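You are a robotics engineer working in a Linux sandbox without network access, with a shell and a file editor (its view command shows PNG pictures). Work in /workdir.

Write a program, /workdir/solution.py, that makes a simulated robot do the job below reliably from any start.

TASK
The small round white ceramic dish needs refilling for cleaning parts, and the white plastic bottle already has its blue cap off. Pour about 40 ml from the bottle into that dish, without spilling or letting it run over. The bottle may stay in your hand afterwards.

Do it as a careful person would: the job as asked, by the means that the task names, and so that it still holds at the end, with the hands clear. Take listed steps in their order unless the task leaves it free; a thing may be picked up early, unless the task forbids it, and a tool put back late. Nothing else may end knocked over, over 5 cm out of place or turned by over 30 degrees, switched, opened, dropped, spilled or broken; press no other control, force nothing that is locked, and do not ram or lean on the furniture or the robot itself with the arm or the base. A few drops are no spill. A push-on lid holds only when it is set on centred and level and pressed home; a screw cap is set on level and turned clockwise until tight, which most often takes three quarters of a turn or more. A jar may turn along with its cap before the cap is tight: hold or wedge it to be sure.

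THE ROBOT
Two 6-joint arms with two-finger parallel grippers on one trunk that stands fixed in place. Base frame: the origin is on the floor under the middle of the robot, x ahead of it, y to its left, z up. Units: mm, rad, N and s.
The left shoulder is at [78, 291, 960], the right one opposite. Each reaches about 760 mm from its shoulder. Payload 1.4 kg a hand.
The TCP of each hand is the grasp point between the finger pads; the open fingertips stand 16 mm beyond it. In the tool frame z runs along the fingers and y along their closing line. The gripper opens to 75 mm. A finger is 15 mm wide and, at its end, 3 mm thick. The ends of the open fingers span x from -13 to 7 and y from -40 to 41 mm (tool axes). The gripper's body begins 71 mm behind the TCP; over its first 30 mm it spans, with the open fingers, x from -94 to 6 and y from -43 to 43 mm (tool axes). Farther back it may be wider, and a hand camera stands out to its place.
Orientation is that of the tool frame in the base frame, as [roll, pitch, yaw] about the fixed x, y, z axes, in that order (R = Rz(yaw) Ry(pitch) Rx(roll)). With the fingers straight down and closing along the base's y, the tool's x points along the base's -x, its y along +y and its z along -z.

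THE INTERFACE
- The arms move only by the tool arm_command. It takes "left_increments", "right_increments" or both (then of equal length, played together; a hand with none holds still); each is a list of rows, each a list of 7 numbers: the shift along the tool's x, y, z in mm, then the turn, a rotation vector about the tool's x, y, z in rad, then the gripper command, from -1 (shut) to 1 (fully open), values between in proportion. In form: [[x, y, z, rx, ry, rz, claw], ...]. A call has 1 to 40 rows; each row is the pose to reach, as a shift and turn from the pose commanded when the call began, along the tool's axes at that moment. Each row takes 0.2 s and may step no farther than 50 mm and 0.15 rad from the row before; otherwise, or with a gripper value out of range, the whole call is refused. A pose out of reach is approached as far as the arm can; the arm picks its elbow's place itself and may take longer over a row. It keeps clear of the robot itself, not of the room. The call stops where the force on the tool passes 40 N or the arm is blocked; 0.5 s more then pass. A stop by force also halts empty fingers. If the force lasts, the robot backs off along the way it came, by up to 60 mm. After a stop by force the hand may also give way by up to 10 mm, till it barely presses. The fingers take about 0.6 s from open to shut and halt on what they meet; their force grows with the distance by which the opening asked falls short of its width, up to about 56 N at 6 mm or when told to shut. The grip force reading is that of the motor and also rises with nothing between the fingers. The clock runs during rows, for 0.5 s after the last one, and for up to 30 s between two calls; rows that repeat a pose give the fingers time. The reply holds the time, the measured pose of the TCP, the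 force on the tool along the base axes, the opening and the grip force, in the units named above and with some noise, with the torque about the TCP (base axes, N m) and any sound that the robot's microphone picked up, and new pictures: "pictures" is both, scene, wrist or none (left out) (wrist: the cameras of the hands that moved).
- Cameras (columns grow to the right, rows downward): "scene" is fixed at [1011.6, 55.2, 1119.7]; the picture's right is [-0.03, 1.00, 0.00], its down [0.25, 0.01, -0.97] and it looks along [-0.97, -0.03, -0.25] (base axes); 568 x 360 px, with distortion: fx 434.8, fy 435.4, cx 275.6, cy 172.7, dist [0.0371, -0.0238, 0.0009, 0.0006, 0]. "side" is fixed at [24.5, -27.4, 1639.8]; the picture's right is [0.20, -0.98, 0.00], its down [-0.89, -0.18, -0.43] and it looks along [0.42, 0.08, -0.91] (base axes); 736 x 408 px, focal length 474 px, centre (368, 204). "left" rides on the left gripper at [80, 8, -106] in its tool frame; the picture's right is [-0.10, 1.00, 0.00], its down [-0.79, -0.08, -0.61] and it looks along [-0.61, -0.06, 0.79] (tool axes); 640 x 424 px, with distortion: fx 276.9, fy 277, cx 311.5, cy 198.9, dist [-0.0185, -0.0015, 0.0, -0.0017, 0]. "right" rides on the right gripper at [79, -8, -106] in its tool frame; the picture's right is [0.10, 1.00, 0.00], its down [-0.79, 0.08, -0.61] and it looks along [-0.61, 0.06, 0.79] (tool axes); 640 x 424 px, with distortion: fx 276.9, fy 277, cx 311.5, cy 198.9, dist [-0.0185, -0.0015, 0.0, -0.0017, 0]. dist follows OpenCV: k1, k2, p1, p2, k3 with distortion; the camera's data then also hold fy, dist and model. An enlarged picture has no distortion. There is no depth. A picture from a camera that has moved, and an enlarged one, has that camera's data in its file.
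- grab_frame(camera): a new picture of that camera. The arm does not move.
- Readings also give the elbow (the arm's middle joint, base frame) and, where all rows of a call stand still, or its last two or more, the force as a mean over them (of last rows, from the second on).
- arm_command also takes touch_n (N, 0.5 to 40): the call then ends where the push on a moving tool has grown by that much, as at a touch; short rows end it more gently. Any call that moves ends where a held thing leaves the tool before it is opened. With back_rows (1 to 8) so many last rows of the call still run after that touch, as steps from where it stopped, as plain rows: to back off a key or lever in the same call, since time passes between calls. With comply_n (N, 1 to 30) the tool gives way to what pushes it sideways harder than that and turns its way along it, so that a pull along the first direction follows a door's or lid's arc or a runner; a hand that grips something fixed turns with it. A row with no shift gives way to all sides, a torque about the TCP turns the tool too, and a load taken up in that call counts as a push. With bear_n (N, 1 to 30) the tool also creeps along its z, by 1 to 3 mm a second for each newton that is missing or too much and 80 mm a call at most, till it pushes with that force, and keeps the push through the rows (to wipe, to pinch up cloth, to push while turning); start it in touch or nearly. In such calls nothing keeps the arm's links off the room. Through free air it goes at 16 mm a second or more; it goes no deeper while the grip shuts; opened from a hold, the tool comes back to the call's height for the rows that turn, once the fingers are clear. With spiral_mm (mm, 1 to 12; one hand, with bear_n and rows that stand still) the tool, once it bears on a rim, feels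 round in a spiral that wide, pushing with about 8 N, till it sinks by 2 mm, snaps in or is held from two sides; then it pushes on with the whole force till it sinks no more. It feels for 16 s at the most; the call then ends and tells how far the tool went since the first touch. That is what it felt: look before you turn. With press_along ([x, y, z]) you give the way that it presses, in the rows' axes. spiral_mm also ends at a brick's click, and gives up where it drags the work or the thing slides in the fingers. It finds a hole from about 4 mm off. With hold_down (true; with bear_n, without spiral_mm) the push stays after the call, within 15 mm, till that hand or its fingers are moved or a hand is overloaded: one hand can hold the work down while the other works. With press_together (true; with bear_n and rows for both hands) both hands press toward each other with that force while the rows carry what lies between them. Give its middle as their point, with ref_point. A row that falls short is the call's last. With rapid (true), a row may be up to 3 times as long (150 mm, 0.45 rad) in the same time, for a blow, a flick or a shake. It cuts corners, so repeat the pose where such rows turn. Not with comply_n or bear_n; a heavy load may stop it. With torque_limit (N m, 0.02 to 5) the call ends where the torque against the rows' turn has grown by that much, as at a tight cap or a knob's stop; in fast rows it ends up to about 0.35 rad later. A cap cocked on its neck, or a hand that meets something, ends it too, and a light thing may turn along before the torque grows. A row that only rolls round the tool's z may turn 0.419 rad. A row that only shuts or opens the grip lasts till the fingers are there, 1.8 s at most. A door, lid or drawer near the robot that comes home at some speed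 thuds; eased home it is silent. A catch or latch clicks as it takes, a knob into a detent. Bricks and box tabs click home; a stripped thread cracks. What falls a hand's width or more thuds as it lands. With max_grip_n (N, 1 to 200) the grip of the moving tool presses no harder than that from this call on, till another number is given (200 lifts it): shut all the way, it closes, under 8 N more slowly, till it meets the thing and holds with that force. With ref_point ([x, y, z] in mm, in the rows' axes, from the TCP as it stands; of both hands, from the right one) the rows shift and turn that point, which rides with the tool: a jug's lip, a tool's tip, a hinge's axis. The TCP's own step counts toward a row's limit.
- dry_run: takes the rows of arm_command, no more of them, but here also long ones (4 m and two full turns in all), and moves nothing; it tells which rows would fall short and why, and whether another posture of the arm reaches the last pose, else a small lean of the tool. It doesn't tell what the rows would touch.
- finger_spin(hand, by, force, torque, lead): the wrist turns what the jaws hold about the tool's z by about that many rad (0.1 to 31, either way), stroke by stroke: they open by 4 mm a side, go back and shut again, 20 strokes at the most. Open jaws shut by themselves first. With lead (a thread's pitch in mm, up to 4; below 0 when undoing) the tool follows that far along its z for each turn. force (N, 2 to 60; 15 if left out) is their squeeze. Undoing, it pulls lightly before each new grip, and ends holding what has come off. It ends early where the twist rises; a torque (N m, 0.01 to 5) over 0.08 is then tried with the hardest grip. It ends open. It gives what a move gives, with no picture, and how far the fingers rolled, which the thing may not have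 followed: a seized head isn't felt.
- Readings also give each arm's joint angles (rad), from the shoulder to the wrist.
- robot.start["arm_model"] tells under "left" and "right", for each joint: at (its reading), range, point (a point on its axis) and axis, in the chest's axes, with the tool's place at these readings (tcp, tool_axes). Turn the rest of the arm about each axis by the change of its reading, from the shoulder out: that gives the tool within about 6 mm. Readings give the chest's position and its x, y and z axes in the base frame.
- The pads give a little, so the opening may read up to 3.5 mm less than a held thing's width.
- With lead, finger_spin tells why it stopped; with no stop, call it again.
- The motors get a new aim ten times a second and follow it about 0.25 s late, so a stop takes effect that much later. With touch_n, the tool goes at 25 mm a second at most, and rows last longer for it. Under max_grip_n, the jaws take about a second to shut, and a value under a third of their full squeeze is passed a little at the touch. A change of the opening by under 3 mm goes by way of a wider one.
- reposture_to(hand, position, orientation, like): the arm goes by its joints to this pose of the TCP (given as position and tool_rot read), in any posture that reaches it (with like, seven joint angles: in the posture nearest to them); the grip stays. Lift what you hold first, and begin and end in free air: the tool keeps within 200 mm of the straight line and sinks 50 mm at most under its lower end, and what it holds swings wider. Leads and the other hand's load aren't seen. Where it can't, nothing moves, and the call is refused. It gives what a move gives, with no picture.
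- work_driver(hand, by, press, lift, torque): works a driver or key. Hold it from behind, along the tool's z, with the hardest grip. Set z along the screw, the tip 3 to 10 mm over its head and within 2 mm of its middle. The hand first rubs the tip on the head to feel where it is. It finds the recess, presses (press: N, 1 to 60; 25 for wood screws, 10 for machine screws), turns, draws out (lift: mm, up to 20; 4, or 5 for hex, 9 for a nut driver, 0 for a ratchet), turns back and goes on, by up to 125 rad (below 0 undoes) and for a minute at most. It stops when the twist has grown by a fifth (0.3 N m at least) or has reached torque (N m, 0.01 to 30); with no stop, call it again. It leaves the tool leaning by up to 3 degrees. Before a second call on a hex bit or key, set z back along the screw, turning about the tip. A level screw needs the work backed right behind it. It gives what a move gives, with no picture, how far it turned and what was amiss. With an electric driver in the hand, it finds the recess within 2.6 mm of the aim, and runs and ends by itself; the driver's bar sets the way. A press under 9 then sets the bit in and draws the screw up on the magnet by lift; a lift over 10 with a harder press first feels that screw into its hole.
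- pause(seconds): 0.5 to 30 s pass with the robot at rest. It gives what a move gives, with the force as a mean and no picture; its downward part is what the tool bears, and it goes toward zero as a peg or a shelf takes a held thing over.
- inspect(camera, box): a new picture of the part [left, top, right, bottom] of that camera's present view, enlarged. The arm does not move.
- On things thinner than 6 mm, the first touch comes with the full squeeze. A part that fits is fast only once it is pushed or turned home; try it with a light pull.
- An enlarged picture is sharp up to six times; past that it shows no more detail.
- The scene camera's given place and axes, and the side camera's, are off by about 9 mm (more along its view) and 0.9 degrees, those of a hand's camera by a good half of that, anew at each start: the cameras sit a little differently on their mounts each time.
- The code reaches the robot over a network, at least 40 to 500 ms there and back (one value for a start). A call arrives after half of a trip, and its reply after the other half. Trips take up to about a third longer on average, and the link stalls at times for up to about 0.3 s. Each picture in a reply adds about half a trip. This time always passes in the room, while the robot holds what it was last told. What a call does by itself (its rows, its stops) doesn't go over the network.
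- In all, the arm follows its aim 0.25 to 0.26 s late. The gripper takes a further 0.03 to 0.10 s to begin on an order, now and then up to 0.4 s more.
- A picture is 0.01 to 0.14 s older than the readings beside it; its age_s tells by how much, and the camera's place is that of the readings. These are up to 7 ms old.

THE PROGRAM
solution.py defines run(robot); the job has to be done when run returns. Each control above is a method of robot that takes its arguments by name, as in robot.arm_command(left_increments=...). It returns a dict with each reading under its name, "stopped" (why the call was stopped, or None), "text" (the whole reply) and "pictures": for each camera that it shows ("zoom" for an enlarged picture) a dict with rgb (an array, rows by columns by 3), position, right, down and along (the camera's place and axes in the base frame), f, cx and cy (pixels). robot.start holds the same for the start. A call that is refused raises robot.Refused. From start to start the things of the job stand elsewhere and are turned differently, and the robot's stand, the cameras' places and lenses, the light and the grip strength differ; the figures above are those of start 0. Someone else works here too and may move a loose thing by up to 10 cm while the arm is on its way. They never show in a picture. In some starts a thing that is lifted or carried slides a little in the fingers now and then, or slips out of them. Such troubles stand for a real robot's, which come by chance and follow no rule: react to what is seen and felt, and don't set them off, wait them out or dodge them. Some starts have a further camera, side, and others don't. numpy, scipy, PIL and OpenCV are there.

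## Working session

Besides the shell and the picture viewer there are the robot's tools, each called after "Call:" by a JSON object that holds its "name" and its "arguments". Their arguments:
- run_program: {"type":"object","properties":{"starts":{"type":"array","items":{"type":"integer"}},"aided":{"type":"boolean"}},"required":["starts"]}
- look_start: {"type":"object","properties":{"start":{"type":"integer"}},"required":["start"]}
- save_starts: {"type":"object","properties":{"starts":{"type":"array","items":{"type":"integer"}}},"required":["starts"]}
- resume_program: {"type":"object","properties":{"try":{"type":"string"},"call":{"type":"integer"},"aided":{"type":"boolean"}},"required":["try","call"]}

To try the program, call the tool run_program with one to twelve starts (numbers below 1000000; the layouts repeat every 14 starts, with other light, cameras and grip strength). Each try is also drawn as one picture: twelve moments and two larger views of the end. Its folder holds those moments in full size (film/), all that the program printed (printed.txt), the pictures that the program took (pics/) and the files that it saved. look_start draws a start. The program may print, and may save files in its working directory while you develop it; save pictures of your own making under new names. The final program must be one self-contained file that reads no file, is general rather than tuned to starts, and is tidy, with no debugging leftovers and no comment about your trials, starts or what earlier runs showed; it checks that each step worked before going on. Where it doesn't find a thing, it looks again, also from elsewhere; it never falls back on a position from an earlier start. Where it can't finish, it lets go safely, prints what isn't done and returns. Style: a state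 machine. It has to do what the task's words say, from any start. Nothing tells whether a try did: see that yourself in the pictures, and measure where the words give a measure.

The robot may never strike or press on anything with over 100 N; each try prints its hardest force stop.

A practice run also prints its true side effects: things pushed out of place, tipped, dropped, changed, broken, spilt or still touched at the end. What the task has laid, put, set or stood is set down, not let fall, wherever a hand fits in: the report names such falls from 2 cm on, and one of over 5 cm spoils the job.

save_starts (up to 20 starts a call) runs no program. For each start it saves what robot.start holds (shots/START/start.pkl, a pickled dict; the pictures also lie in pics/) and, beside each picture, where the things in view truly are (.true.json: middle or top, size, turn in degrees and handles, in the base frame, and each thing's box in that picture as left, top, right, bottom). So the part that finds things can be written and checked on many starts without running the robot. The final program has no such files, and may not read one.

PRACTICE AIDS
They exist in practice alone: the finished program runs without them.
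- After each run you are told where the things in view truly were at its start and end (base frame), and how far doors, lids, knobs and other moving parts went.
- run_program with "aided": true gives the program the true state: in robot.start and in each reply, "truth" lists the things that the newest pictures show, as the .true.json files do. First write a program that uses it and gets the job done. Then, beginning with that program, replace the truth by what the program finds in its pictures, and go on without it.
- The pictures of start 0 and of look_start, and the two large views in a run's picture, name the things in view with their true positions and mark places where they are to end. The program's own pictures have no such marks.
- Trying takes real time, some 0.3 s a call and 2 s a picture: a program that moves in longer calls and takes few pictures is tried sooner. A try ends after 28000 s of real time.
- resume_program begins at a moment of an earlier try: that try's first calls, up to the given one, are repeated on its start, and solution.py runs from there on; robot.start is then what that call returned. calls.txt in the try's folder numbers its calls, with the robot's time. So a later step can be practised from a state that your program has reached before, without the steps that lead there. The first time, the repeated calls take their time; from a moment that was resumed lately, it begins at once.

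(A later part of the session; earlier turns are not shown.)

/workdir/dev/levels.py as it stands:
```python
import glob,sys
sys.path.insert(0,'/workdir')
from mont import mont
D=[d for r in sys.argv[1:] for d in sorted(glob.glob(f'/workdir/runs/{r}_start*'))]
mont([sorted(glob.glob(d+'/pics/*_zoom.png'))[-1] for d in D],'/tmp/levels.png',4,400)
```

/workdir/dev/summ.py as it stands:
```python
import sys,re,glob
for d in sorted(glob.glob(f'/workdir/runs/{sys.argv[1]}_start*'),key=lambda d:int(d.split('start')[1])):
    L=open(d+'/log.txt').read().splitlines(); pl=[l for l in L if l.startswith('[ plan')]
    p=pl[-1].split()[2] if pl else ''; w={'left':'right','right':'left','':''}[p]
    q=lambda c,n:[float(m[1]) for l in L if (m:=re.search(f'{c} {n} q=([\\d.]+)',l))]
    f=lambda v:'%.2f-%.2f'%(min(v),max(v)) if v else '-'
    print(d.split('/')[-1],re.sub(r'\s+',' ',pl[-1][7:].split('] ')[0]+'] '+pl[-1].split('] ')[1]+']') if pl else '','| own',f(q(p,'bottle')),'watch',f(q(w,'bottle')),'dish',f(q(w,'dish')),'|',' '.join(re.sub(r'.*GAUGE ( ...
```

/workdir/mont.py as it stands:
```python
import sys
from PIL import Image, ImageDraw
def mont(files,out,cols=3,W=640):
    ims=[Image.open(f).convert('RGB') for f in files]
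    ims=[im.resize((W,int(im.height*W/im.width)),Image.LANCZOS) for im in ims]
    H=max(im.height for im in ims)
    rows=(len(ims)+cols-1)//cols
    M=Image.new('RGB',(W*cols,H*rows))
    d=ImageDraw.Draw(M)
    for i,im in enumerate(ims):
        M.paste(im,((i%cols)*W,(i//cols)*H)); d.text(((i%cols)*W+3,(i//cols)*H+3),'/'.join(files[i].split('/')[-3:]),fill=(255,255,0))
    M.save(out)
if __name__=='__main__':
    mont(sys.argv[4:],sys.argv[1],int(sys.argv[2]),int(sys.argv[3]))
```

Call:
{"name": "run_program", "arguments": {"starts": [2007,2011,2015,2012,2010,2002,1000,2014]}}

```text
start 2007: the program ran to its end; ended at 101 s after 73 calls; force stops 0; side effects: none; picture: runs/037_start2007/film.png
truly, at the start (base frame, mm): alcohol bottle middle [318.0, 108.0, 841.0], turned -60.0 degrees; cleaning dish middle [429.0, -127.0, 794.0], turned -127.0 degrees; alcohol bottle cap middle [400.0, 220.0, 787.0], turned 90.0 degrees; capacitor middle [621.0, -151.0, 790.0], turned -170.0 degrees; orange left-turning propeller middle [626.0, 100.0, 783.0], turned -171.0 degrees; orange right-turning propeller middle [611.0, -42.0, 783.0], turned -134.0 degrees; spare battery connector middle [663.0, -153.0, 784.0], turned 131.0 degrees; battery lead middle [676.0, -211.0, 790.0]
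truly, at the end (base frame, mm): alcohol bottle middle [355.0, -103.0, 892.0], turned -118.0 degrees; cleaning dish middle [429.0, -127.0, 794.0], turned -127.0 degrees; orange right-turning propeller middle [611.0, -42.0, 783.0], turned -134.0 degrees; orange left-turning propeller middle [626.0, 100.0, 783.0], turned -171.0 degrees; capacitor middle [621.0, -151.0, 790.0], turned -170.0 degrees; alcohol bottle cap middle [400.0, 220.0, 787.0], turned 90.0 degrees; green left-turning propeller middle [715.0, 9.0, 783.0], turned 152.0 degrees; spare battery connector middle [663.0, -153.0, 784.0], turned 131.0 degrees; purple battery plug middle [689.0, -151.0, 784.0], turned 96.0 degrees; purple standoff middle [705.0, -154.0, 783.0], turned 90.0 degrees; battery lead middle [676.0, -211.0, 790.0]; battery lead middle [684.0, -211.0, 790.0]; green right-turning propeller middle [797.0, -87.0, 783.0], turned 115.0 degrees; white parts tray middle [776.0, 224.0, 797.0], turned 92.0 degrees; drone transmitter middle [843.0, 80.0, 799.0], turned 93.0 degrees; purple flight battery middle [670.0, -295.0, 795.0], turned -92.0 degrees
truly, parts that move: transmitter model wheel turns from 0 (shut) to 360 (open) degrees: -0 at the start, -0 to -0 on the way, -0 at the end; beeper switch turns from -16 (shut) to 16 (open) degrees: -16 at the start, -16 to -16 on the way, -16 at the end
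Done: the dish holds about 44 ml.

start 2011: the program ran to its end; ended at 98 s after 73 calls; force stops 0; side effects: none; picture: runs/037_start2011/film.png
truly, at the start (base frame, mm): alcohol bottle middle [437.0, -72.0, 841.0], turned 93.0 degrees; cleaning dish middle [420.0, -224.0, 794.0], turned 159.0 degrees; alcohol bottle cap middle [400.0, 120.0, 787.0], turned 90.0 degrees; capacitor middle [621.0, -251.0, 790.0], turned -170.0 degrees; orange right-turning propeller middle [611.0, -142.0, 783.0], turned -134.0 degrees; spare battery connector middle [663.0, -253.0, 784.0], turned 131.0 degrees; battery lead middle [676.0, -311.0, 790.0]
truly, at the end (base frame, mm): alcohol bottle middle [350.0, -185.0, 870.0], turned 65.0 degrees; cleaning dish middle [420.0, -224.0, 794.0], turned 159.0 degrees; orange right-turning propeller middle [611.0, -142.0, 783.0], turned -134.0 degrees; orange left-turning propeller middle [626.0, 0.0, 783.0], turned -171.0 degrees; capacitor middle [621.0, -251.0, 790.0], turned -170.0 degrees; alcohol bottle cap middle [400.0, 120.0, 787.0], turned 90.0 degrees; green left-turning propeller middle [715.0, -92.0, 783.0], turned 152.0 degrees; spare battery connector middle [663.0, -253.0, 784.0], turned 131.0 degrees; purple battery plug middle [689.0, -251.0, 784.0], turned 96.0 degrees; transmitter model wheel middle [828.0, -22.0, 847.0], turned to -0.0 degrees (shut 0.0, open 360.0); purple standoff middle [705.0, -254.0, 783.0], turned 90.0 degrees; battery lead middle [676.0, -311.0, 790.0]; transmitter select key middle [846.0, -21.0, 835.0], slid to -0.0 (shut 0.0, open 1.0); battery lead middle [683.0, -311.0, 790.0]; white parts tray middle [776.0, 124.0, 797.0], turned 92.0 degrees; transmitter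 back key middle [858.0, -20.0, 829.0], slid to -0.0 (shut 0.0, open 1.0)
truly, parts that move: transmitter model wheel turns from 0 (shut) to 360 (open) degrees: -0 at the start, -0 to -0 on the way, -0 at the end; transmitter select key slides from 0 (shut) to 1 (open) mm: -0 at the start, -0 to -0 on the way, -0 at the end; transmitter back key slides from 0 (shut) to 1 (open) mm: -0 at the start, -0 to -0 on the way, -0 at the end; arm switch turns from -16 (shut) to 16 (open) degrees: -16 at the start, -16 to -16 on the way, -16 at the end; beeper switch turns from -16 (shut) to 16 (open) degrees: -16 at the start, -16 to -16 on the way, -16 at the end
Done: the dish holds about 41 ml.

start 2015: the program ran to its end; ended at 113 s after 75 calls; force stops 0; side effects: none; picture: runs/037_start2015/film.png
truly, at the start (base frame, mm): alcohol bottle middle [429.0, 76.0, 841.0], turned -42.0 degrees; cleaning dish middle [421.0, -194.0, 794.0], turned -158.0 degrees; alcohol bottle cap middle [400.0, 170.0, 787.0], turned 90.0 degrees; capacitor middle [621.0, -201.0, 790.0], turned -170.0 degrees; orange right-turning propeller middle [611.0, -92.0, 783.0], turned -134.0 degrees; spare battery connector middle [663.0, -203.0, 784.0], turned 131.0 degrees
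truly, at the end (base frame, mm): alcohol bottle middle [352.0, -161.0, 873.0], turned -82.0 degrees; cleaning dish middle [421.0, -194.0, 794.0], turned -158.0 degrees; orange right-turning propeller middle [611.0, -92.0, 783.0], turned -134.0 degrees; orange left-turning propeller middle [626.0, 50.0, 783.0], turned -171.0 degrees; capacitor middle [621.0, -201.0, 790.0], turned -170.0 degrees; green left-turning propeller middle [715.0, -42.0, 783.0], turned 152.0 degrees; alcohol bottle cap middle [400.0, 170.0, 787.0], turned 90.0 degrees; spare battery connector middle [663.0, -203.0, 784.0], turned 131.0 degrees; purple battery plug middle [689.0, -201.0, 784.0], turned 96.0 degrees; purple standoff middle [705.0, -204.0, 783.0], turned 90.0 degrees; battery lead middle [676.0, -261.0, 790.0]; battery lead middle [683.0, -261.0, 790.0]; purple flight battery middle [670.0, -345.0, 795.0], turned -92.0 degrees; green right-turning propeller middle [797.0, -137.0, 783.0], turned 115.0 degrees; drone transmitter middle [844.0, 29.0, 799.0], turned 93.0 degrees; white parts tray middle [776.0, 174.0, 797.0], turned 92.0 degrees
truly, parts that move: transmitter model wheel turns from 0 (shut) to 360 (open) degrees: -0 at the start, -0 to -0 on the way, -0 at the end; arm switch turns from -16 (shut) to 16 (open) degrees: -16 at the start, -16 to -16 on the way, -16 at the end; beeper switch turns from -16 (shut) to 16 (open) degrees: -16 at the start, -16 to -16 on the way, -16 at the end
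Done: the dish holds about 41 ml.

start 2012: the program ran to its end; ended at 121 s after 65 calls; force stops 0; side effects: none; picture: runs/037_start2012/film.png
truly, at the start (base frame, mm): alcohol bottle middle [512.0, 82.0, 841.0], turned 130.0 degrees; cleaning dish middle [483.0, -110.0, 794.0], turned 115.0 degrees; alcohol bottle cap middle [450.0, 170.0, 787.0], turned 90.0 degrees; capacitor middle [671.0, -201.0, 790.0], turned -170.0 degrees
truly, at the end (base frame, mm): alcohol bottle middle [533.0, -54.0, 895.0], turned 73.0 degrees; cleaning dish middle [483.0, -110.0, 794.0], turned 115.0 degrees; orange right-turning propeller middle [661.0, -92.0, 783.0], turned -134.0 degrees; orange left-turning propeller middle [676.0, 50.0, 783.0], turned -171.0 degrees; capacitor middle [671.0, -201.0, 790.0], turned -170.0 degrees; spare battery connector middle [713.0, -203.0, 784.0], turned 131.0 degrees; battery lead middle [726.0, -261.0, 790.0]; battery lead middle [733.0, -261.0, 790.0]; alcohol bottle cap middle [450.0, 170.0, 787.0], turned 90.0 degrees; green left-turning propeller middle [765.0, -42.0, 783.0], turned 152.0 degrees; purple battery plug middle [739.0, -201.0, 784.0], turned 96.0 degrees; purple flight battery middle [720.0, -345.0, 795.0], turned -92.0 degrees; purple standoff middle [755.0, -204.0, 783.0], turned 90.0 degrees; battery charger plug middle [652.0, -510.0, 828.0], turned 90.0 degrees; charger start key middle [820.0, -365.0, 828.0], slid to -0.0 (shut 0.0, open 2.0); arm switch middle [874.0, -30.0, 854.0], turned to -16.0 degrees (shut -16.0, open 16.0)
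truly, parts that move: charger start key slides from 0 (shut) to 2 (open) mm: -0 at the start, -0 to -0 on the way, -0 at the end; arm switch turns from -16 (shut) to 16 (open) degrees: -16 at the start, -16 to -16 on the way, -16 at the end
Done: the dish holds about 41 ml.

start 2010: the program ran to its end; ended at 93 s after 62 calls; force stops 0; side effects: none; picture: runs/037_start2010/film.png
truly, at the start (base frame, mm): alcohol bottle middle [363.0, -67.0, 841.0], turned -128.0 degrees; cleaning dish middle [372.0, -213.0, 794.0], turned -55.0 degrees; alcohol bottle cap middle [400.0, 120.0, 787.0], turned 90.0 degrees; capacitor middle [621.0, -251.0, 790.0], turned -170.0 degrees; orange right-turning propeller middle [611.0, -142.0, 783.0], turned -134.0 degrees; spare battery connector middle [663.0, -253.0, 784.0], turned 131.0 degrees; battery lead middle [676.0, -311.0, 790.0]
truly, at the end (base frame, mm): alcohol bottle middle [301.0, -175.0, 891.0], turned 153.0 degrees; cleaning dish middle [372.0, -213.0, 794.0], turned -55.0 degrees; orange right-turning propeller middle [611.0, -142.0, 783.0], turned -134.0 degrees; orange left-turning propeller middle [626.0, 0.0, 783.0], turned -171.0 degrees; alcohol bottle cap middle [400.0, 120.0, 787.0], turned 90.0 degrees; capacitor middle [621.0, -251.0, 790.0], turned -170.0 degrees; green left-turning propeller middle [715.0, -92.0, 783.0], turned 152.0 degrees; spare battery connector middle [663.0, -253.0, 784.0], turned 131.0 degrees; purple battery plug middle [689.0, -251.0, 784.0], turned 96.0 degrees; purple standoff middle [705.0, -254.0, 783.0], turned 90.0 degrees; battery lead middle [676.0, -311.0, 790.0]; battery lead middle [683.0, -311.0, 790.0]; transmitter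 model wheel middle [828.0, -22.0, 847.0], turned to -0.0 degrees (shut 0.0, open 360.0); green right-turning propeller middle [797.0, -187.0, 783.0], turned 115.0 degrees; white parts tray middle [776.0, 124.0, 797.0], turned 92.0 degrees; throttle stick middle [856.0, -62.0, 822.0], turned to -24.0 degrees (shut -24.0, open 24.0)
truly, parts that move: transmitter model wheel turns from 0 (shut) to 360 (open) degrees: -0 at the start, -0 to -0 on the way, -0 at the end; arm switch turns from -16 (shut) to 16 (open) degrees: -16 at the start, -16 to -16 on the way, -16 at the end; beeper switch turns from -16 (shut) to 16 (open) degrees: -16 at the start, -16 to -16 on the way, -16 at the end; throttle stick turns from -24 (shut) to 24 (open) degrees: -24 at the start, -24 to -24 on the way, -24 at the end
Done: the dish holds about 40 ml.

start 2002: the program ran to its end; ended at 87 s after 66 calls; force stops 0; side effects: none; picture: runs/037_start2002/film.png
truly, at the start (base frame, mm): alcohol bottle middle [325.0, 30.0, 841.0], turned 87.0 degrees; cleaning dish middle [492.0, 45.0, 794.0], turned -80.0 degrees; alcohol bottle cap middle [400.0, 170.0, 787.0], turned 90.0 degrees; orange right-turning propeller middle [611.0, -92.0, 783.0], turned -134.0 degrees; orange left-turning propeller middle [626.0, 50.0, 783.0], turned -171.0 degrees; capacitor middle [621.0, -201.0, 790.0], turned -170.0 degrees
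truly, at the end (base frame, mm): alcohol bottle middle [428.0, 7.0, 876.0], turned 151.0 degrees; cleaning dish middle [492.0, 45.0, 794.0], turned -80.0 degrees; alcohol bottle cap middle [400.0, 170.0, 787.0], turned 90.0 degrees; orange right-turning propeller middle [611.0, -92.0, 783.0], turned -134.0 degrees; orange left-turning propeller middle [626.0, 50.0, 783.0], turned -171.0 degrees; green left-turning propeller middle [715.0, -41.0, 783.0], turned 152.0 degrees; capacitor middle [621.0, -201.0, 790.0], turned -170.0 degrees; spare battery connector middle [663.0, -203.0, 784.0], turned 131.0 degrees; arm switch middle [824.0, -29.0, 854.0], turned to -16.0 degrees (shut -16.0, open 16.0); purple battery plug middle [689.0, -201.0, 784.0], turned 96.0 degrees; transmitter model wheel middle [828.0, 29.0, 847.0], turned to -0.0 degrees (shut 0.0, open 360.0); purple standoff middle [705.0, -204.0, 783.0], turned 90.0 degrees; beeper switch middle [818.0, 86.0, 854.0], turned to -16.0 degrees (shut -16.0, open 16.0); transmitter select key middle [846.0, 30.0, 835.0], slid to -0.0 (shut 0.0, open 1.0); battery lead middle [676.0, -261.0, 790.0]; battery lead middle [684.0, -261.0, 790.0]
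truly, parts that move: arm switch turns from -16 (shut) to 16 (open) degrees: -16 at the start, -16 to -16 on the way, -16 at the end; transmitter model wheel turns from 0 (shut) to 360 (open) degrees: -0 at the start, -0 to -0 on the way, -0 at the end; beeper switch turns from -16 (shut) to 16 (open) degrees: -16 at the start, -16 to -16 on the way, -16 at the end; transmitter select key slides from 0 (shut) to 1 (open) mm: -0 at the start, -0 to -0 on the way, -0 at the end
Done: the dish holds about 38 ml.

start 1000: the program ran to its end; ended at 102 s after 66 calls; force stops 0; side effects: none; picture: runs/037_start1000/film.png
truly, at the start (base frame, mm): alcohol bottle middle [692.0, -28.0, 841.0], turned -62.0 degrees; cleaning dish middle [605.0, 30.0, 794.0], turned 166.0 degrees
truly, at the end (base frame, mm): alcohol bottle middle [643.0, -30.0, 893.0], turned -24.0 degrees; cleaning dish middle [605.0, 30.0, 794.0], turned 166.0 degrees; alcohol bottle cap middle [650.0, 220.0, 787.0], turned 90.0 degrees; orange right-turning propeller middle [861.0, -42.0, 783.0], turned -134.0 degrees; capacitor middle [871.0, -151.0, 790.0], turned -170.0 degrees; orange left-turning propeller middle [876.0, 100.0, 783.0], turned -171.0 degrees; battery lead middle [926.0, -211.0, 790.0]; green left-turning propeller middle [965.0, 9.0, 783.0], turned 152.0 degrees; battery lead middle [934.0, -211.0, 790.0]; purple flight battery middle [920.0, -295.0, 795.0], turned -92.0 degrees; white parts tray middle [1026.0, 224.0, 797.0], turned 92.0 degrees; green right-turning propeller middle [1047.0, -87.0, 783.0], turned 115.0 degrees; arm switch middle [1074.0, 21.0, 854.0], turned to -16.0 degrees (shut -16.0, open 16.0); transmitter model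 wheel middle [1077.0, 79.0, 847.0], turned to -0.0 degrees (shut 0.0, open 360.0)
truly, parts that move: arm switch turns from -16 (shut) to 16 (open) degrees: -16 at the start, -16 to -16 on the way, -16 at the end; transmitter model wheel turns from 0 (shut) to 360 (open) degrees: -0 at the start, -0 to -0 on the way, -0 at the end
Done: the dish holds about 41 ml.

start 2014: the program ran to its end; ended at 87 s after 63 calls; force stops 0; side effects: none; picture: runs/037_start2014/film.png
truly, at the start (base frame, mm): alcohol bottle middle [444.0, -17.0, 841.0], turned -86.0 degrees; cleaning dish middle [457.0, -147.0, 794.0], turned -144.0 degrees; alcohol bottle cap middle [450.0, 170.0, 787.0], turned 90.0 degrees; capacitor middle [671.0, -201.0, 790.0], turned -170.0 degrees; orange right-turning propeller middle [661.0, -92.0, 783.0], turned -134.0 degrees
truly, at the end (base frame, mm): alcohol bottle middle [515.0, -93.0, 884.0], turned -135.0 degrees; cleaning dish middle [457.0, -147.0, 794.0], turned -144.0 degrees; capacitor middle [671.0, -201.0, 790.0], turned -170.0 degrees; orange right-turning propeller middle [661.0, -92.0, 783.0], turned -134.0 degrees; spare battery connector middle [713.0, -203.0, 784.0], turned 131.0 degrees; battery lead middle [726.0, -261.0, 790.0]; battery lead middle [733.0, -261.0, 790.0]; purple battery plug middle [739.0, -201.0, 784.0], turned 96.0 degrees; purple flight battery middle [720.0, -345.0, 795.0], turned -92.0 degrees; purple standoff middle [755.0, -204.0, 783.0], turned 90.0 degrees; orange left-turning propeller middle [676.0, 50.0, 783.0], turned -171.0 degrees; green left-turning propeller middle [765.0, -42.0, 783.0], turned 152.0 degrees; alcohol bottle cap middle [450.0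, 170.0, 787.0], turned 90.0 degrees; battery charger plug middle [652.0, -510.0, 828.0], turned 90.0 degrees; charger start key middle [820.0, -365.0, 828.0], slid to -0.0 (shut 0.0, open 2.0); battery checker middle [845.0, -268.0, 793.0], turned 90.0 degrees
truly, parts that move: charger start key slides from 0 (shut) to 2 (open) mm: -0 at the start, -0 to -0 on the way, -0 at the end
Done: the dish holds about 39 ml.
```

```bash
cd /workdir; python3 dev/summ.py 037 | cut -d'|' -f1,3; python3 dev/levels.py 037; grep -E "== (pour|gauge)|GAUGE" runs/037_start2012/log.txt
```

```text
037_start1000 right -2.11 grasp [24.4 23. ] pour [122.6 -60. ] | 25.2(0)@88.6 41.3(0)@91.6 read
037_start2002 left -1.15 grasp [-73.2 30. ] pour [ 31. -40.] | 22.4(0)@88.6 38.1(0)@91.7 read
037_start2007 right -0.81 grasp [68.3 30. ] pour [-20.5 30. ] | 20.8(0)@88.6 35.6(0)@91.7 43.8(0)@92.6 read
037_start2010 right -0.93 grasp [66.9 30. ] pour [-30.5 20. ] | 23.9(0)@88.6 40.3(0)@91.7 read
037_start2011 right -0.87 grasp [31.4 30. ] pour [-33. 30.] | 19.2(0)@88.6 35.6(0)@91.7 40.9(0)@92.6 read
037_start2012 left -1.26 grasp [-26.5 30. ] pour [-134.6 50. ] | 27.7(0)@88.6 41.3(0)@91.1 read
037_start2014 left -1.38 grasp [-38.1 30. ] pour [-137.4 50. ] | 23.6(0)@88.6 38.7(0)@91.7 read
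037_start2015 right -1.00 grasp [45.9 30. ] pour [-27.5 30. ] | 18.9(0)@88.6 33.4(0)@91.7 41.3(0)@93.0 read
== pour [50 82s]
== gauge [52 92s]
[  GAUGE 27.7 ml [0, True] at 88.6
== pour [55 96s]
== gauge [61 110s]
[  GAUGE 41.3 ml [0, True] at 91.1
```

View /tmp/levels.png

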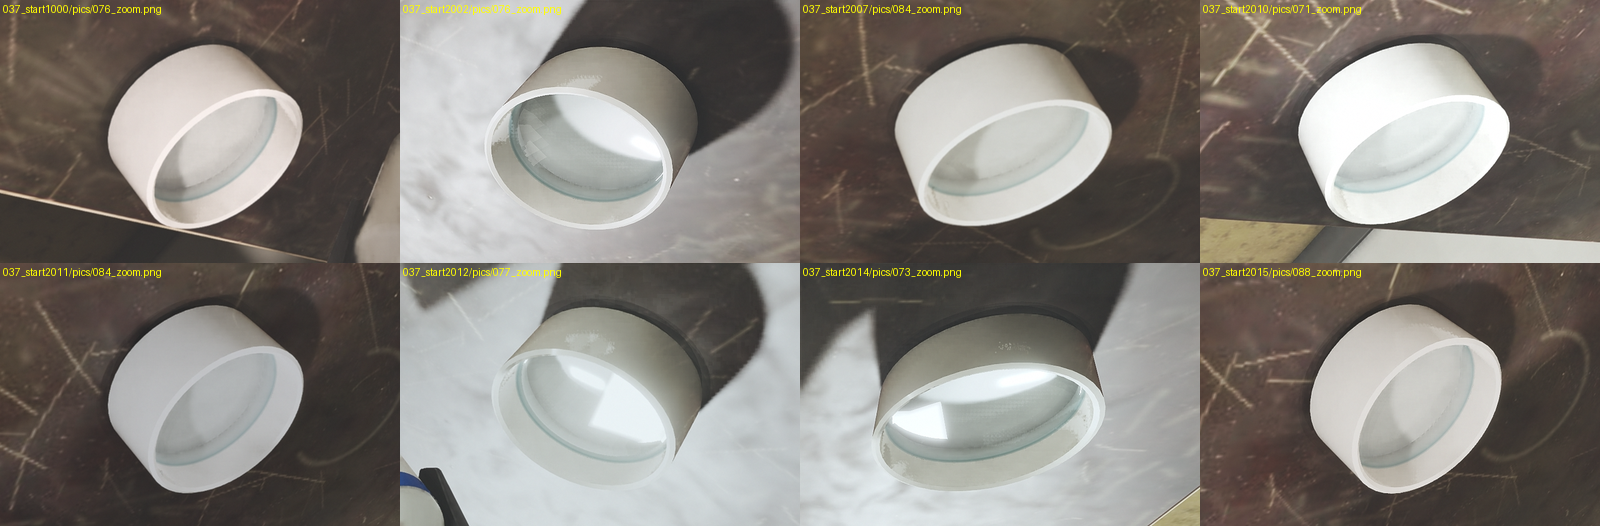

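```bash
cd /workdir; ls; ls src; cat build.sh; wc -l src/*
```

```text
__pycache__
build.sh
data
dev
final_a.py
final_b.py
mont.py
pics
runs
shots
solution.py
src
src_v1
src_v2
src_v3
start0
a_head.py
b_vision.py
c_level.py
d_camera.py
e_arm.py
f_plan.py
g_job.py
#!/bin/bash
cd /workdir; cat src/[a-g]_*.py "$@" > solution.py; python3 -m py_compile solution.py; wc -l solution.py
  106 src/a_head.py
  234 src/b_vision.py
   15 src/c_level.py
   87 src/d_camera.py
  180 src/e_arm.py
  184 src/f_plan.py
  320 src/g_job.py
 1126 total
```

```bash
cd /workdir; cat src/a_head.py src/b_vision.py src/c_level.py
```

```text
"""Pours about 40 ml from the open plastic bottle into the small ceramic dish.

One hand takes the bottle. The camera of the other hand watches from the side: it measures
where the bottle's lip is over the dish, how far the bottle is tilted, and how high the liquid
stands on the dish's inner wall. Lengths are in mm and angles in rad, in the base frame.

States: prepare, look, choose, watch, reach, grasp, carry, align, then pour and gauge in turns,
and finish. Trouble in any of them leads to recover, and from there through set_down and
withdraw, as far as needed, to a new look or to a safe end.
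"""
from collections import namedtuple
from contextlib import suppress
from itertools import product

import cv2
import numpy as np
from scipy.ndimage import gaussian_filter1d
from scipy.spatial.distance import cdist
from scipy.spatial.transform import Rotation

DEGREE = np.pi / 180
UP = np.array([0, 0, 1.0])
TABLE = 780                 # height of the bench
CLUTTER = 14                # height of the small things that lie on it
SLAB = 165, 865             # x and z of the front edge of the robot's chest, with a margin

Pose = namedtuple("Pose", "foot axis")              # of a round thing
Tool = namedtuple("Tool", "position rotation")      # of a hand's TCP
Body = namedtuple("Body", "centres radii")          # spheres that stand for a part of the robot


class Trouble(Exception):
    """A step didn't work."""


class OutOfReach(Trouble):
    """An arm has gone only as far as it can stretch."""


# ---------------------------------------------------------------- geometry

def norm(vectors):
    return np.linalg.norm(vectors, axis=-1)


def unit(vectors):
    return vectors / norm(vectors)[..., None]


def apply(rotations, vectors):
    return (rotations @ np.asarray(vectors, float)[..., None])[..., 0]


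def turn(axis, angle):
    """Rotation matrices about the axes; both may be arrays."""
    vectors = np.asarray(axis, float) * np.asarray(angle, float)[..., None]
    matrices = Rotation.from_rotvec(vectors.reshape(-1, 3)).as_matrix()
    return matrices.reshape(vectors.shape[:-1] + (3, 3))


def rotation_vector(matrices):
    return Rotation.from_matrix(matrices).as_rotvec()


def rotation_between(old, new):
    """The smallest rotation that takes one direction into another."""
    return turn(unit(old + new), np.pi) @ turn(old, np.pi)


def frame_of(axis):
    """A rotation matrix whose z is the axis."""
    side = unit(np.cross(axis, np.eye(3)[np.argmin(np.abs(axis))]))
    return np.column_stack([side, np.cross(axis, side), axis])


def bearing(vector):
    return np.arctan2(vector[..., 1], vector[..., 0])


def tilt_of(pose):
    return np.arccos(np.clip(pose.axis[2], -1, 1))


def differ(one, other, distance, angle):
    """Whether two tool poses are farther apart than a distance or an angle."""
    return (norm(one.position - other.position) > distance
            or norm(rotation_vector(one.rotation @ other.rotation.T)) > angle)


def pointing(azimuth, pitch):
    """Tool rotation with the fingers pitched below level, closing level, the camera below."""
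    return turn(UP, azimuth) @ turn([0, 1, 0], np.pi / 2 + np.asarray(pitch))


def in_sight(eyes, points, body):
    """Which points (p, 3) a body's spheres leave in sight of each of the eyes (n, 3)."""
    rays, spheres = points - eyes[:, None], body.centres - eyes[:, None]
    along = np.clip(unit(rays) @ spheres.swapaxes(1, 2), 0, norm(rays)[..., None])
    return (norm(spheres)[:, None] ** 2 - along ** 2 > body.radii ** 2).all(2)


def grid(*values):
    """All combinations of the values, as one flat array for each."""
    return [axis.ravel() for axis in np.meshgrid(*values)]


# ---------------------------------------------------------------- vision

class Shape:
    """A solid of revolution: (radius, height) points, of which the creases show as circles."""

    def __init__(self, name, profile, creases):
        self.name, self.creases = name, creases
        self.profile = np.array(profile, float)
        self.radius, self.height = self.profile.max(0)

    def middle(self, pose):
        return pose.foot + pose.axis * self.height / 2

    def placed(self, middle, axis):
        return Pose(middle - axis * self.height / 2, axis)

    def outline(self, pose, eye, step):
        """Points and tangents, about a step apart, of the edges that show from the eye."""
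        frame = frame_of(pose.axis)
        eye = (eye - pose.foot) @ frame
        r, h = self.profile.T
        dr, dh = np.diff(r), np.diff(h)
        grazing = (r[:-1] + dr * (eye[2] - h[:-1]) / np.maximum(dh, 1e-6)) / norm(eye[:2])
        limb = np.arccos(np.clip(grazing, -1, 1))

        def shares(length):
            count = round(length / step)
            return (np.arange(count) + .5) / max(count, 1)

        rows = []
        for i, side in product(range(1, len(dr)), (-1, 1)):
            low, high = sorted(limb[i - 1:i + 1])
            low = 0 if i in self.creases else low
            rows += [(r[i], side * (low + t * (high - low)), h[i], 0, 1, 0)
                     for t in shares((high - low) * r[i])]
            if 0 < limb[i] < np.pi:
                rows += [(r[i] + t * dr[i], side * limb[i], h[i] + t * dh[i], dr[i], 0, dh[i])
                         for t in shares(np.hypot(dr[i], dh[i]))]
        radius, angle, height, out, around, up = np.array(rows).T
        cos, sin = np.cos(angle + bearing(eye)), np.sin(angle + bearing(eye))
        points = np.column_stack([radius * cos, radius * sin, height])
        tangents = np.column_stack([out * cos - around * sin, out * sin + around * cos, up])
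        rays = points[:, None] + unit(eye - points)[:, None] * np.arange(2, 70, 2)[:, None]
        seen = (norm(rays[..., :2]) > np.interp(rays[..., 2], h, r, 0, 0) - .3).all(1)
        return pose.foot + points[seen] @ frame.T, unit(tangents[seen]) @ frame.T


DISH = Shape("dish", [(0, 3.7), (33.85, 3.7), (36.1, 28), (33, 28), (0, 28)], {2, 3})
BOTTLE = Shape("bottle", [(0, 0), (17.8, 0), (21.5, 2.2), (22.25, 4.7), (22.25, 84.5), (21.1, 90),
                          (12, 105), (13.8, 106.4), (13.8, 108.4), (11, 110), (11, 122.6),
                          (0, 122.6)], {7, 10})
MOUTH_RADIUS, NECK_HEIGHT = 11, 105     # of the bottle
DISH_FLOOR = 3.6                        # height of the dish's inner floor
ML_PER_MM = 3.15                        # of the level over that floor


class Fingers(Shape):
    """The edges of a hand's open fingers as its own camera sees them; the foot is the TCP."""

    EDGE = np.array([(-31, 0, -18), (-16.5, 0, 3.2), (-8, 0, 12.6), (-3.5, 0, 14.6), (7, 0, 14.5),
                     (6, 2.5, 16), (4, 5.5, 7), (4, 8, -6), (4, 12, -16), (4, 19, -32)])

    def __init__(self, rotation, opening):
        super().__init__("fingers", [(opening / 2, 0)], ())
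        self.rotation = rotation

    def outline(self, pose, eye, step):
        lengths = np.append(0, np.cumsum(norm(np.diff(self.EDGE, axis=0))))
        marks = np.arange(0, lengths[-1], step / 2)
        line = np.column_stack([np.interp(marks, lengths, column) for column in self.EDGE.T])
        points = (line[1:] + line[:-1]) / 2 + [0, self.radius, 0]
        tangents = unit(np.diff(line, axis=0))
        frame = rotation_between(self.rotation[:, 2], pose.axis) @ self.rotation
        return (pose.foot + np.vstack([points, points * [1, -1, 1]]) @ frame.T,
                np.vstack([tangents, tangents * [1, -1, 1]]) @ frame.T)


class Picture:
    """An undistorted picture, with its camera turned and shifted by a correction."""

    def __init__(self, data, turned, shifted):
        axes = Rotation.from_matrix([data["right"], data["down"], data["along"]]).as_matrix()
        self.axes = turned @ axes
        self.eye = data["position"] + shifted @ self.axes
        self.f = data["f"]
        lens = np.array([[self.f, 0, data["cx"]], [0, self.f, data["cy"]], [0, 0, 1]])
        self.matrix = lens @ np.column_stack([self.axes, -self.axes @ self.eye])
        rgb = np.asarray(data["rgb"])
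        self.size = np.array(rgb.shape[1::-1])
        if data.get("dist") is not None:
            maps = cv2.initUndistortRectifyMap(lens, np.asarray(data["dist"], float), None, lens,
                                               rgb.shape[1::-1], cv2.CV_32FC1)
            rgb = cv2.remap(rgb, *maps, cv2.INTER_LINEAR, borderMode=cv2.BORDER_REPLICATE)
        self.rgb = rgb.astype(np.float32)
        self.edge_fields = {}

    def project(self, points):
        local = cv2.transform(np.reshape(points, (-1, 1, 3)), self.matrix).reshape(np.shape(points))
        return local[..., :2] / np.maximum(local[..., 2:], 1)

    def mm_per_pixel(self, point):
        return max((point - self.eye) @ self.axes[2], 1) / self.f

    def inside(self, pixels):
        return ((pixels > 2) & (pixels < self.size - 3)).all(-1)

    def normals(self, points, tangents):
        way = unit(self.project(points + tangents * .1) - self.project(points))
        return way[..., ::-1] * [1, -1]

    def edges(self, blur):
        """Each pixel's edge direction as a vector at twice its angle, up to 1 long."""
        if blur not in self.edge_fields:
            soft = cv2.GaussianBlur(self.rgb, (0, 0), blur)
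            gx, gy = (cv2.Sobel(soft, -1, *order) * blur / 8 for order in ((1, 0), (0, 1)))
            xx, yy, xy = (gx * gx).mean(2), (gy * gy).mean(2), (gx * gy).mean(2)
            self.edge_fields[blur] = np.dstack([xx - yy, 2 * xy]) / (xx + yy + 6)[..., None]
        return self.edge_fields[blur]

    def support(self, pixels, normals, blur):
        """How well the edges at pixels (m, n, 2) agree with the normals (n, 2), from -1 to 1."""
        field = sample(self.edges(blur), pixels)
        nx, ny = normals.T.astype(np.float32)
        return field[..., 0] * (nx * nx - ny * ny) + field[..., 1] * 2 * nx * ny


def sample(image, pixels):
    return cv2.remap(image, pixels.astype(np.float32), None, cv2.INTER_LINEAR)


def search(picture, shape):
    """The likeliest places on the bench where the shape stands, the best first."""
    tile = np.column_stack(grid(np.arange(-20, 20, 2.5), np.arange(-20, 20, 2.5), [0]))
    found = []
    for foot in np.column_stack(grid(np.arange(200, 860, 40), np.arange(-480, 481, 40), [TABLE])):
        pose = Pose(foot * 1.0, UP)
        if picture.inside(picture.project(shape.middle(pose))):
            points, tangents = shape.outline(pose, picture.eye, 5)
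            pixels = picture.project(points + tile[:, None])
            score = picture.support(pixels, picture.normals(points, tangents), 1).mean(1)
            found.append((score.max(), foot + tile[score.argmax()]))
    best = []
    for _, foot in sorted(found, key=lambda entry: -entry[0]):
        if len(best) < 3 and all(norm(foot - pose.foot) > 45 for pose in best):
            best.append(Pose(foot, UP))
    return best


class Sketch:
    """A shape's outline in a picture, and how it moves with five small changes of the pose:
    two shifts across the line of sight, one along it, and two leans. All five are scaled so
    that a change of 1 moves the outline by about 1 mm."""

    def __init__(self, picture, shape, pose, step):
        self.shape, self.pose, self.middle = shape, pose, shape.middle(pose)
        self.mm = picture.mm_per_pixel(self.middle)
        self.points, tangents = shape.outline(pose, picture.eye, step)
        self.normals = picture.normals(self.points, tangents)
        self.size = max(shape.radius, shape.height / 2)
        sight = self.middle - picture.eye
        self.slides = np.vstack([frame_of(unit(sight)).T[:2], sight / self.size])
        self.hinges = frame_of(pose.axis).T[:2] / self.size
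        self.moves = np.concatenate([np.repeat(self.slides[:, None], len(self.points), 1),
                                     np.cross(self.hinges[:, None], self.points - self.middle)])

    def moved(self, changes):
        return self.points.astype(np.float32) + np.tensordot(
            changes.astype(np.float32), self.moves.astype(np.float32), 1)

    def changed(self, change):
        return self.shape.placed(self.middle + change[:3] @ self.slides,
                                 turn(change[3:] @ self.hinges, 1) @ self.pose.axis)


def locate(picture, shape, guess, reach, lean, depth):
    """The best match within a reach (mm), a lean (rad) and a share of the distance of a guess.
    Many random poses climb on their own, on ever finer edges, and the worse ones drop out."""
    rng = np.random.default_rng(0)
    sketch = Sketch(picture, shape, guess, 4)
    spread = np.array([reach, reach, *sketch.size * np.array([depth, lean, lean])])

    def rate(trials, grain):
        blur = max(1, round(grain / sketch.mm))
        batches = np.array_split(trials.reshape(-1, 5), trials.size // 2500)
        match = [picture.support(picture.project(sketch.moved(batch)), sketch.normals, blur).mean(1)
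                 for batch in batches]
        return np.hstack(match).reshape(trials.shape[:-1]) - .015 * norm(trials / (spread + 1)) ** 2

    coarsest = min(1.8, .6 + reach / 12)
    seeds = rng.uniform(-spread, spread, (int(8000 + 12 * reach ** 2), 5))
    scores = rate(seeds, coarsest)
    for grain, keep in zip(np.geomspace(coarsest, .3, 7), (300, 200, 100, 50, 25, 12, 6)):
        seeds = seeds[np.argsort(-scores)[:keep]]
        trials = seeds + rng.normal(0, grain * .6, (4000 // keep, keep, 5))
        trials[0] = seeds
        rated = rate(trials, grain)
        seeds, scores = trials[rated.argmax(0), np.arange(keep)], rated.max(0)
    return sketch.changed(seeds[scores.argmax()])


def fit(picture, shape, pose):
    """Refines a pose on the edges. Returns it with the share of the outline that matches."""
    for reach in (1.5, 1, .8, .8):
        sketch = Sketch(picture, shape, pose, 1.5)
        pixels = picture.project(sketch.points)
        nudged = picture.project(sketch.points + sketch.moves / 100)
        jacobian = ((nudged - pixels) * sketch.normals).sum(2).T * 100
        miss, strength = nearest_edges(picture, pixels, sketch.normals, max(1.5, reach / sketch.mm))
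        change = np.zeros(5)
        for _ in range(8):
            weight = strength / (1 + ((miss - jacobian @ change) / max(.6, .2 / sketch.mm)) ** 2)
            normal = jacobian.T @ (jacobian * weight[:, None]) + np.eye(5) / 2
            change = np.linalg.solve(normal, jacobian.T @ (weight * miss))
        pose = sketch.changed(change)
    matched = (strength > .3) & (np.abs(miss - jacobian @ change) < max(1, .4 / sketch.mm))
    return pose, matched.mean() / max(picture.inside(pixels).mean(), .85)


def nearest_edges(picture, pixels, normals, reach):
    """For each pixel, how far along its normal the nearest edge lies, and that edge's strength."""
    offsets = np.arange(-np.ceil(2 * reach) - 3, np.ceil(2 * reach) + 3.1, .5)
    lines = pixels + offsets[:, None, None] * normals
    along = normals[:, ::-1] * [1, -1]
    colour = np.mean([sample(picture.rgb, lines + along * k) for k in range(-2, 3)], 0)
    slope = 2 * np.sqrt((gaussian_filter1d(colour, 2, axis=0, order=1) ** 2).mean(2))
    before, here, after = slope[:-2], slope[1:-1], slope[2:]
    peak = (here >= before) & (here > after) & picture.inside(lines[1:-1])
    strength = peak * here / (here + 3) * picture.support(lines[1:-1], normals, 1).clip(0) ** .5
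    miss = offsets[1:-1, None] + peak * (after - before) / (8 * here - 4 * (before + after) + 1e-6)
    nearness = np.exp(-.5 * (offsets[1:-1, None] / reach) ** 2)
    best = (strength * nearness).argmax(0), np.arange(len(normals))
    return miss[best], strength[best]


def volume_in(picture, dish):
    """The ml in the dish, from the blue-green line that the liquid draws on the far inner wall.
    None if no such line shows."""
    frame = frame_of(dish.axis)
    angles = bearing((dish.foot - picture.eye) @ frame) + np.linspace(-1.2, 1.2, 300)
    heights = np.arange(DISH.height - 1, DISH_FLOOR, -.1)[:, None]
    radii = 33 - .09 * (DISH.height - heights)
    wall = np.dstack(np.broadcast_arrays(radii * np.cos(angles), radii * np.sin(angles), heights))
    colour = np.log(sample(picture.rgb, picture.project(dish.foot + wall @ frame.T)) + 10)
    rise = np.median(gaussian_filter1d(colour @ [-1, .5, .5], 4, axis=0, order=1), axis=1)
    if rise.max() < .002:
        return None
    return (heights[rise.argmax(), 0] - DISH_FLOOR) * ML_PER_MM
```

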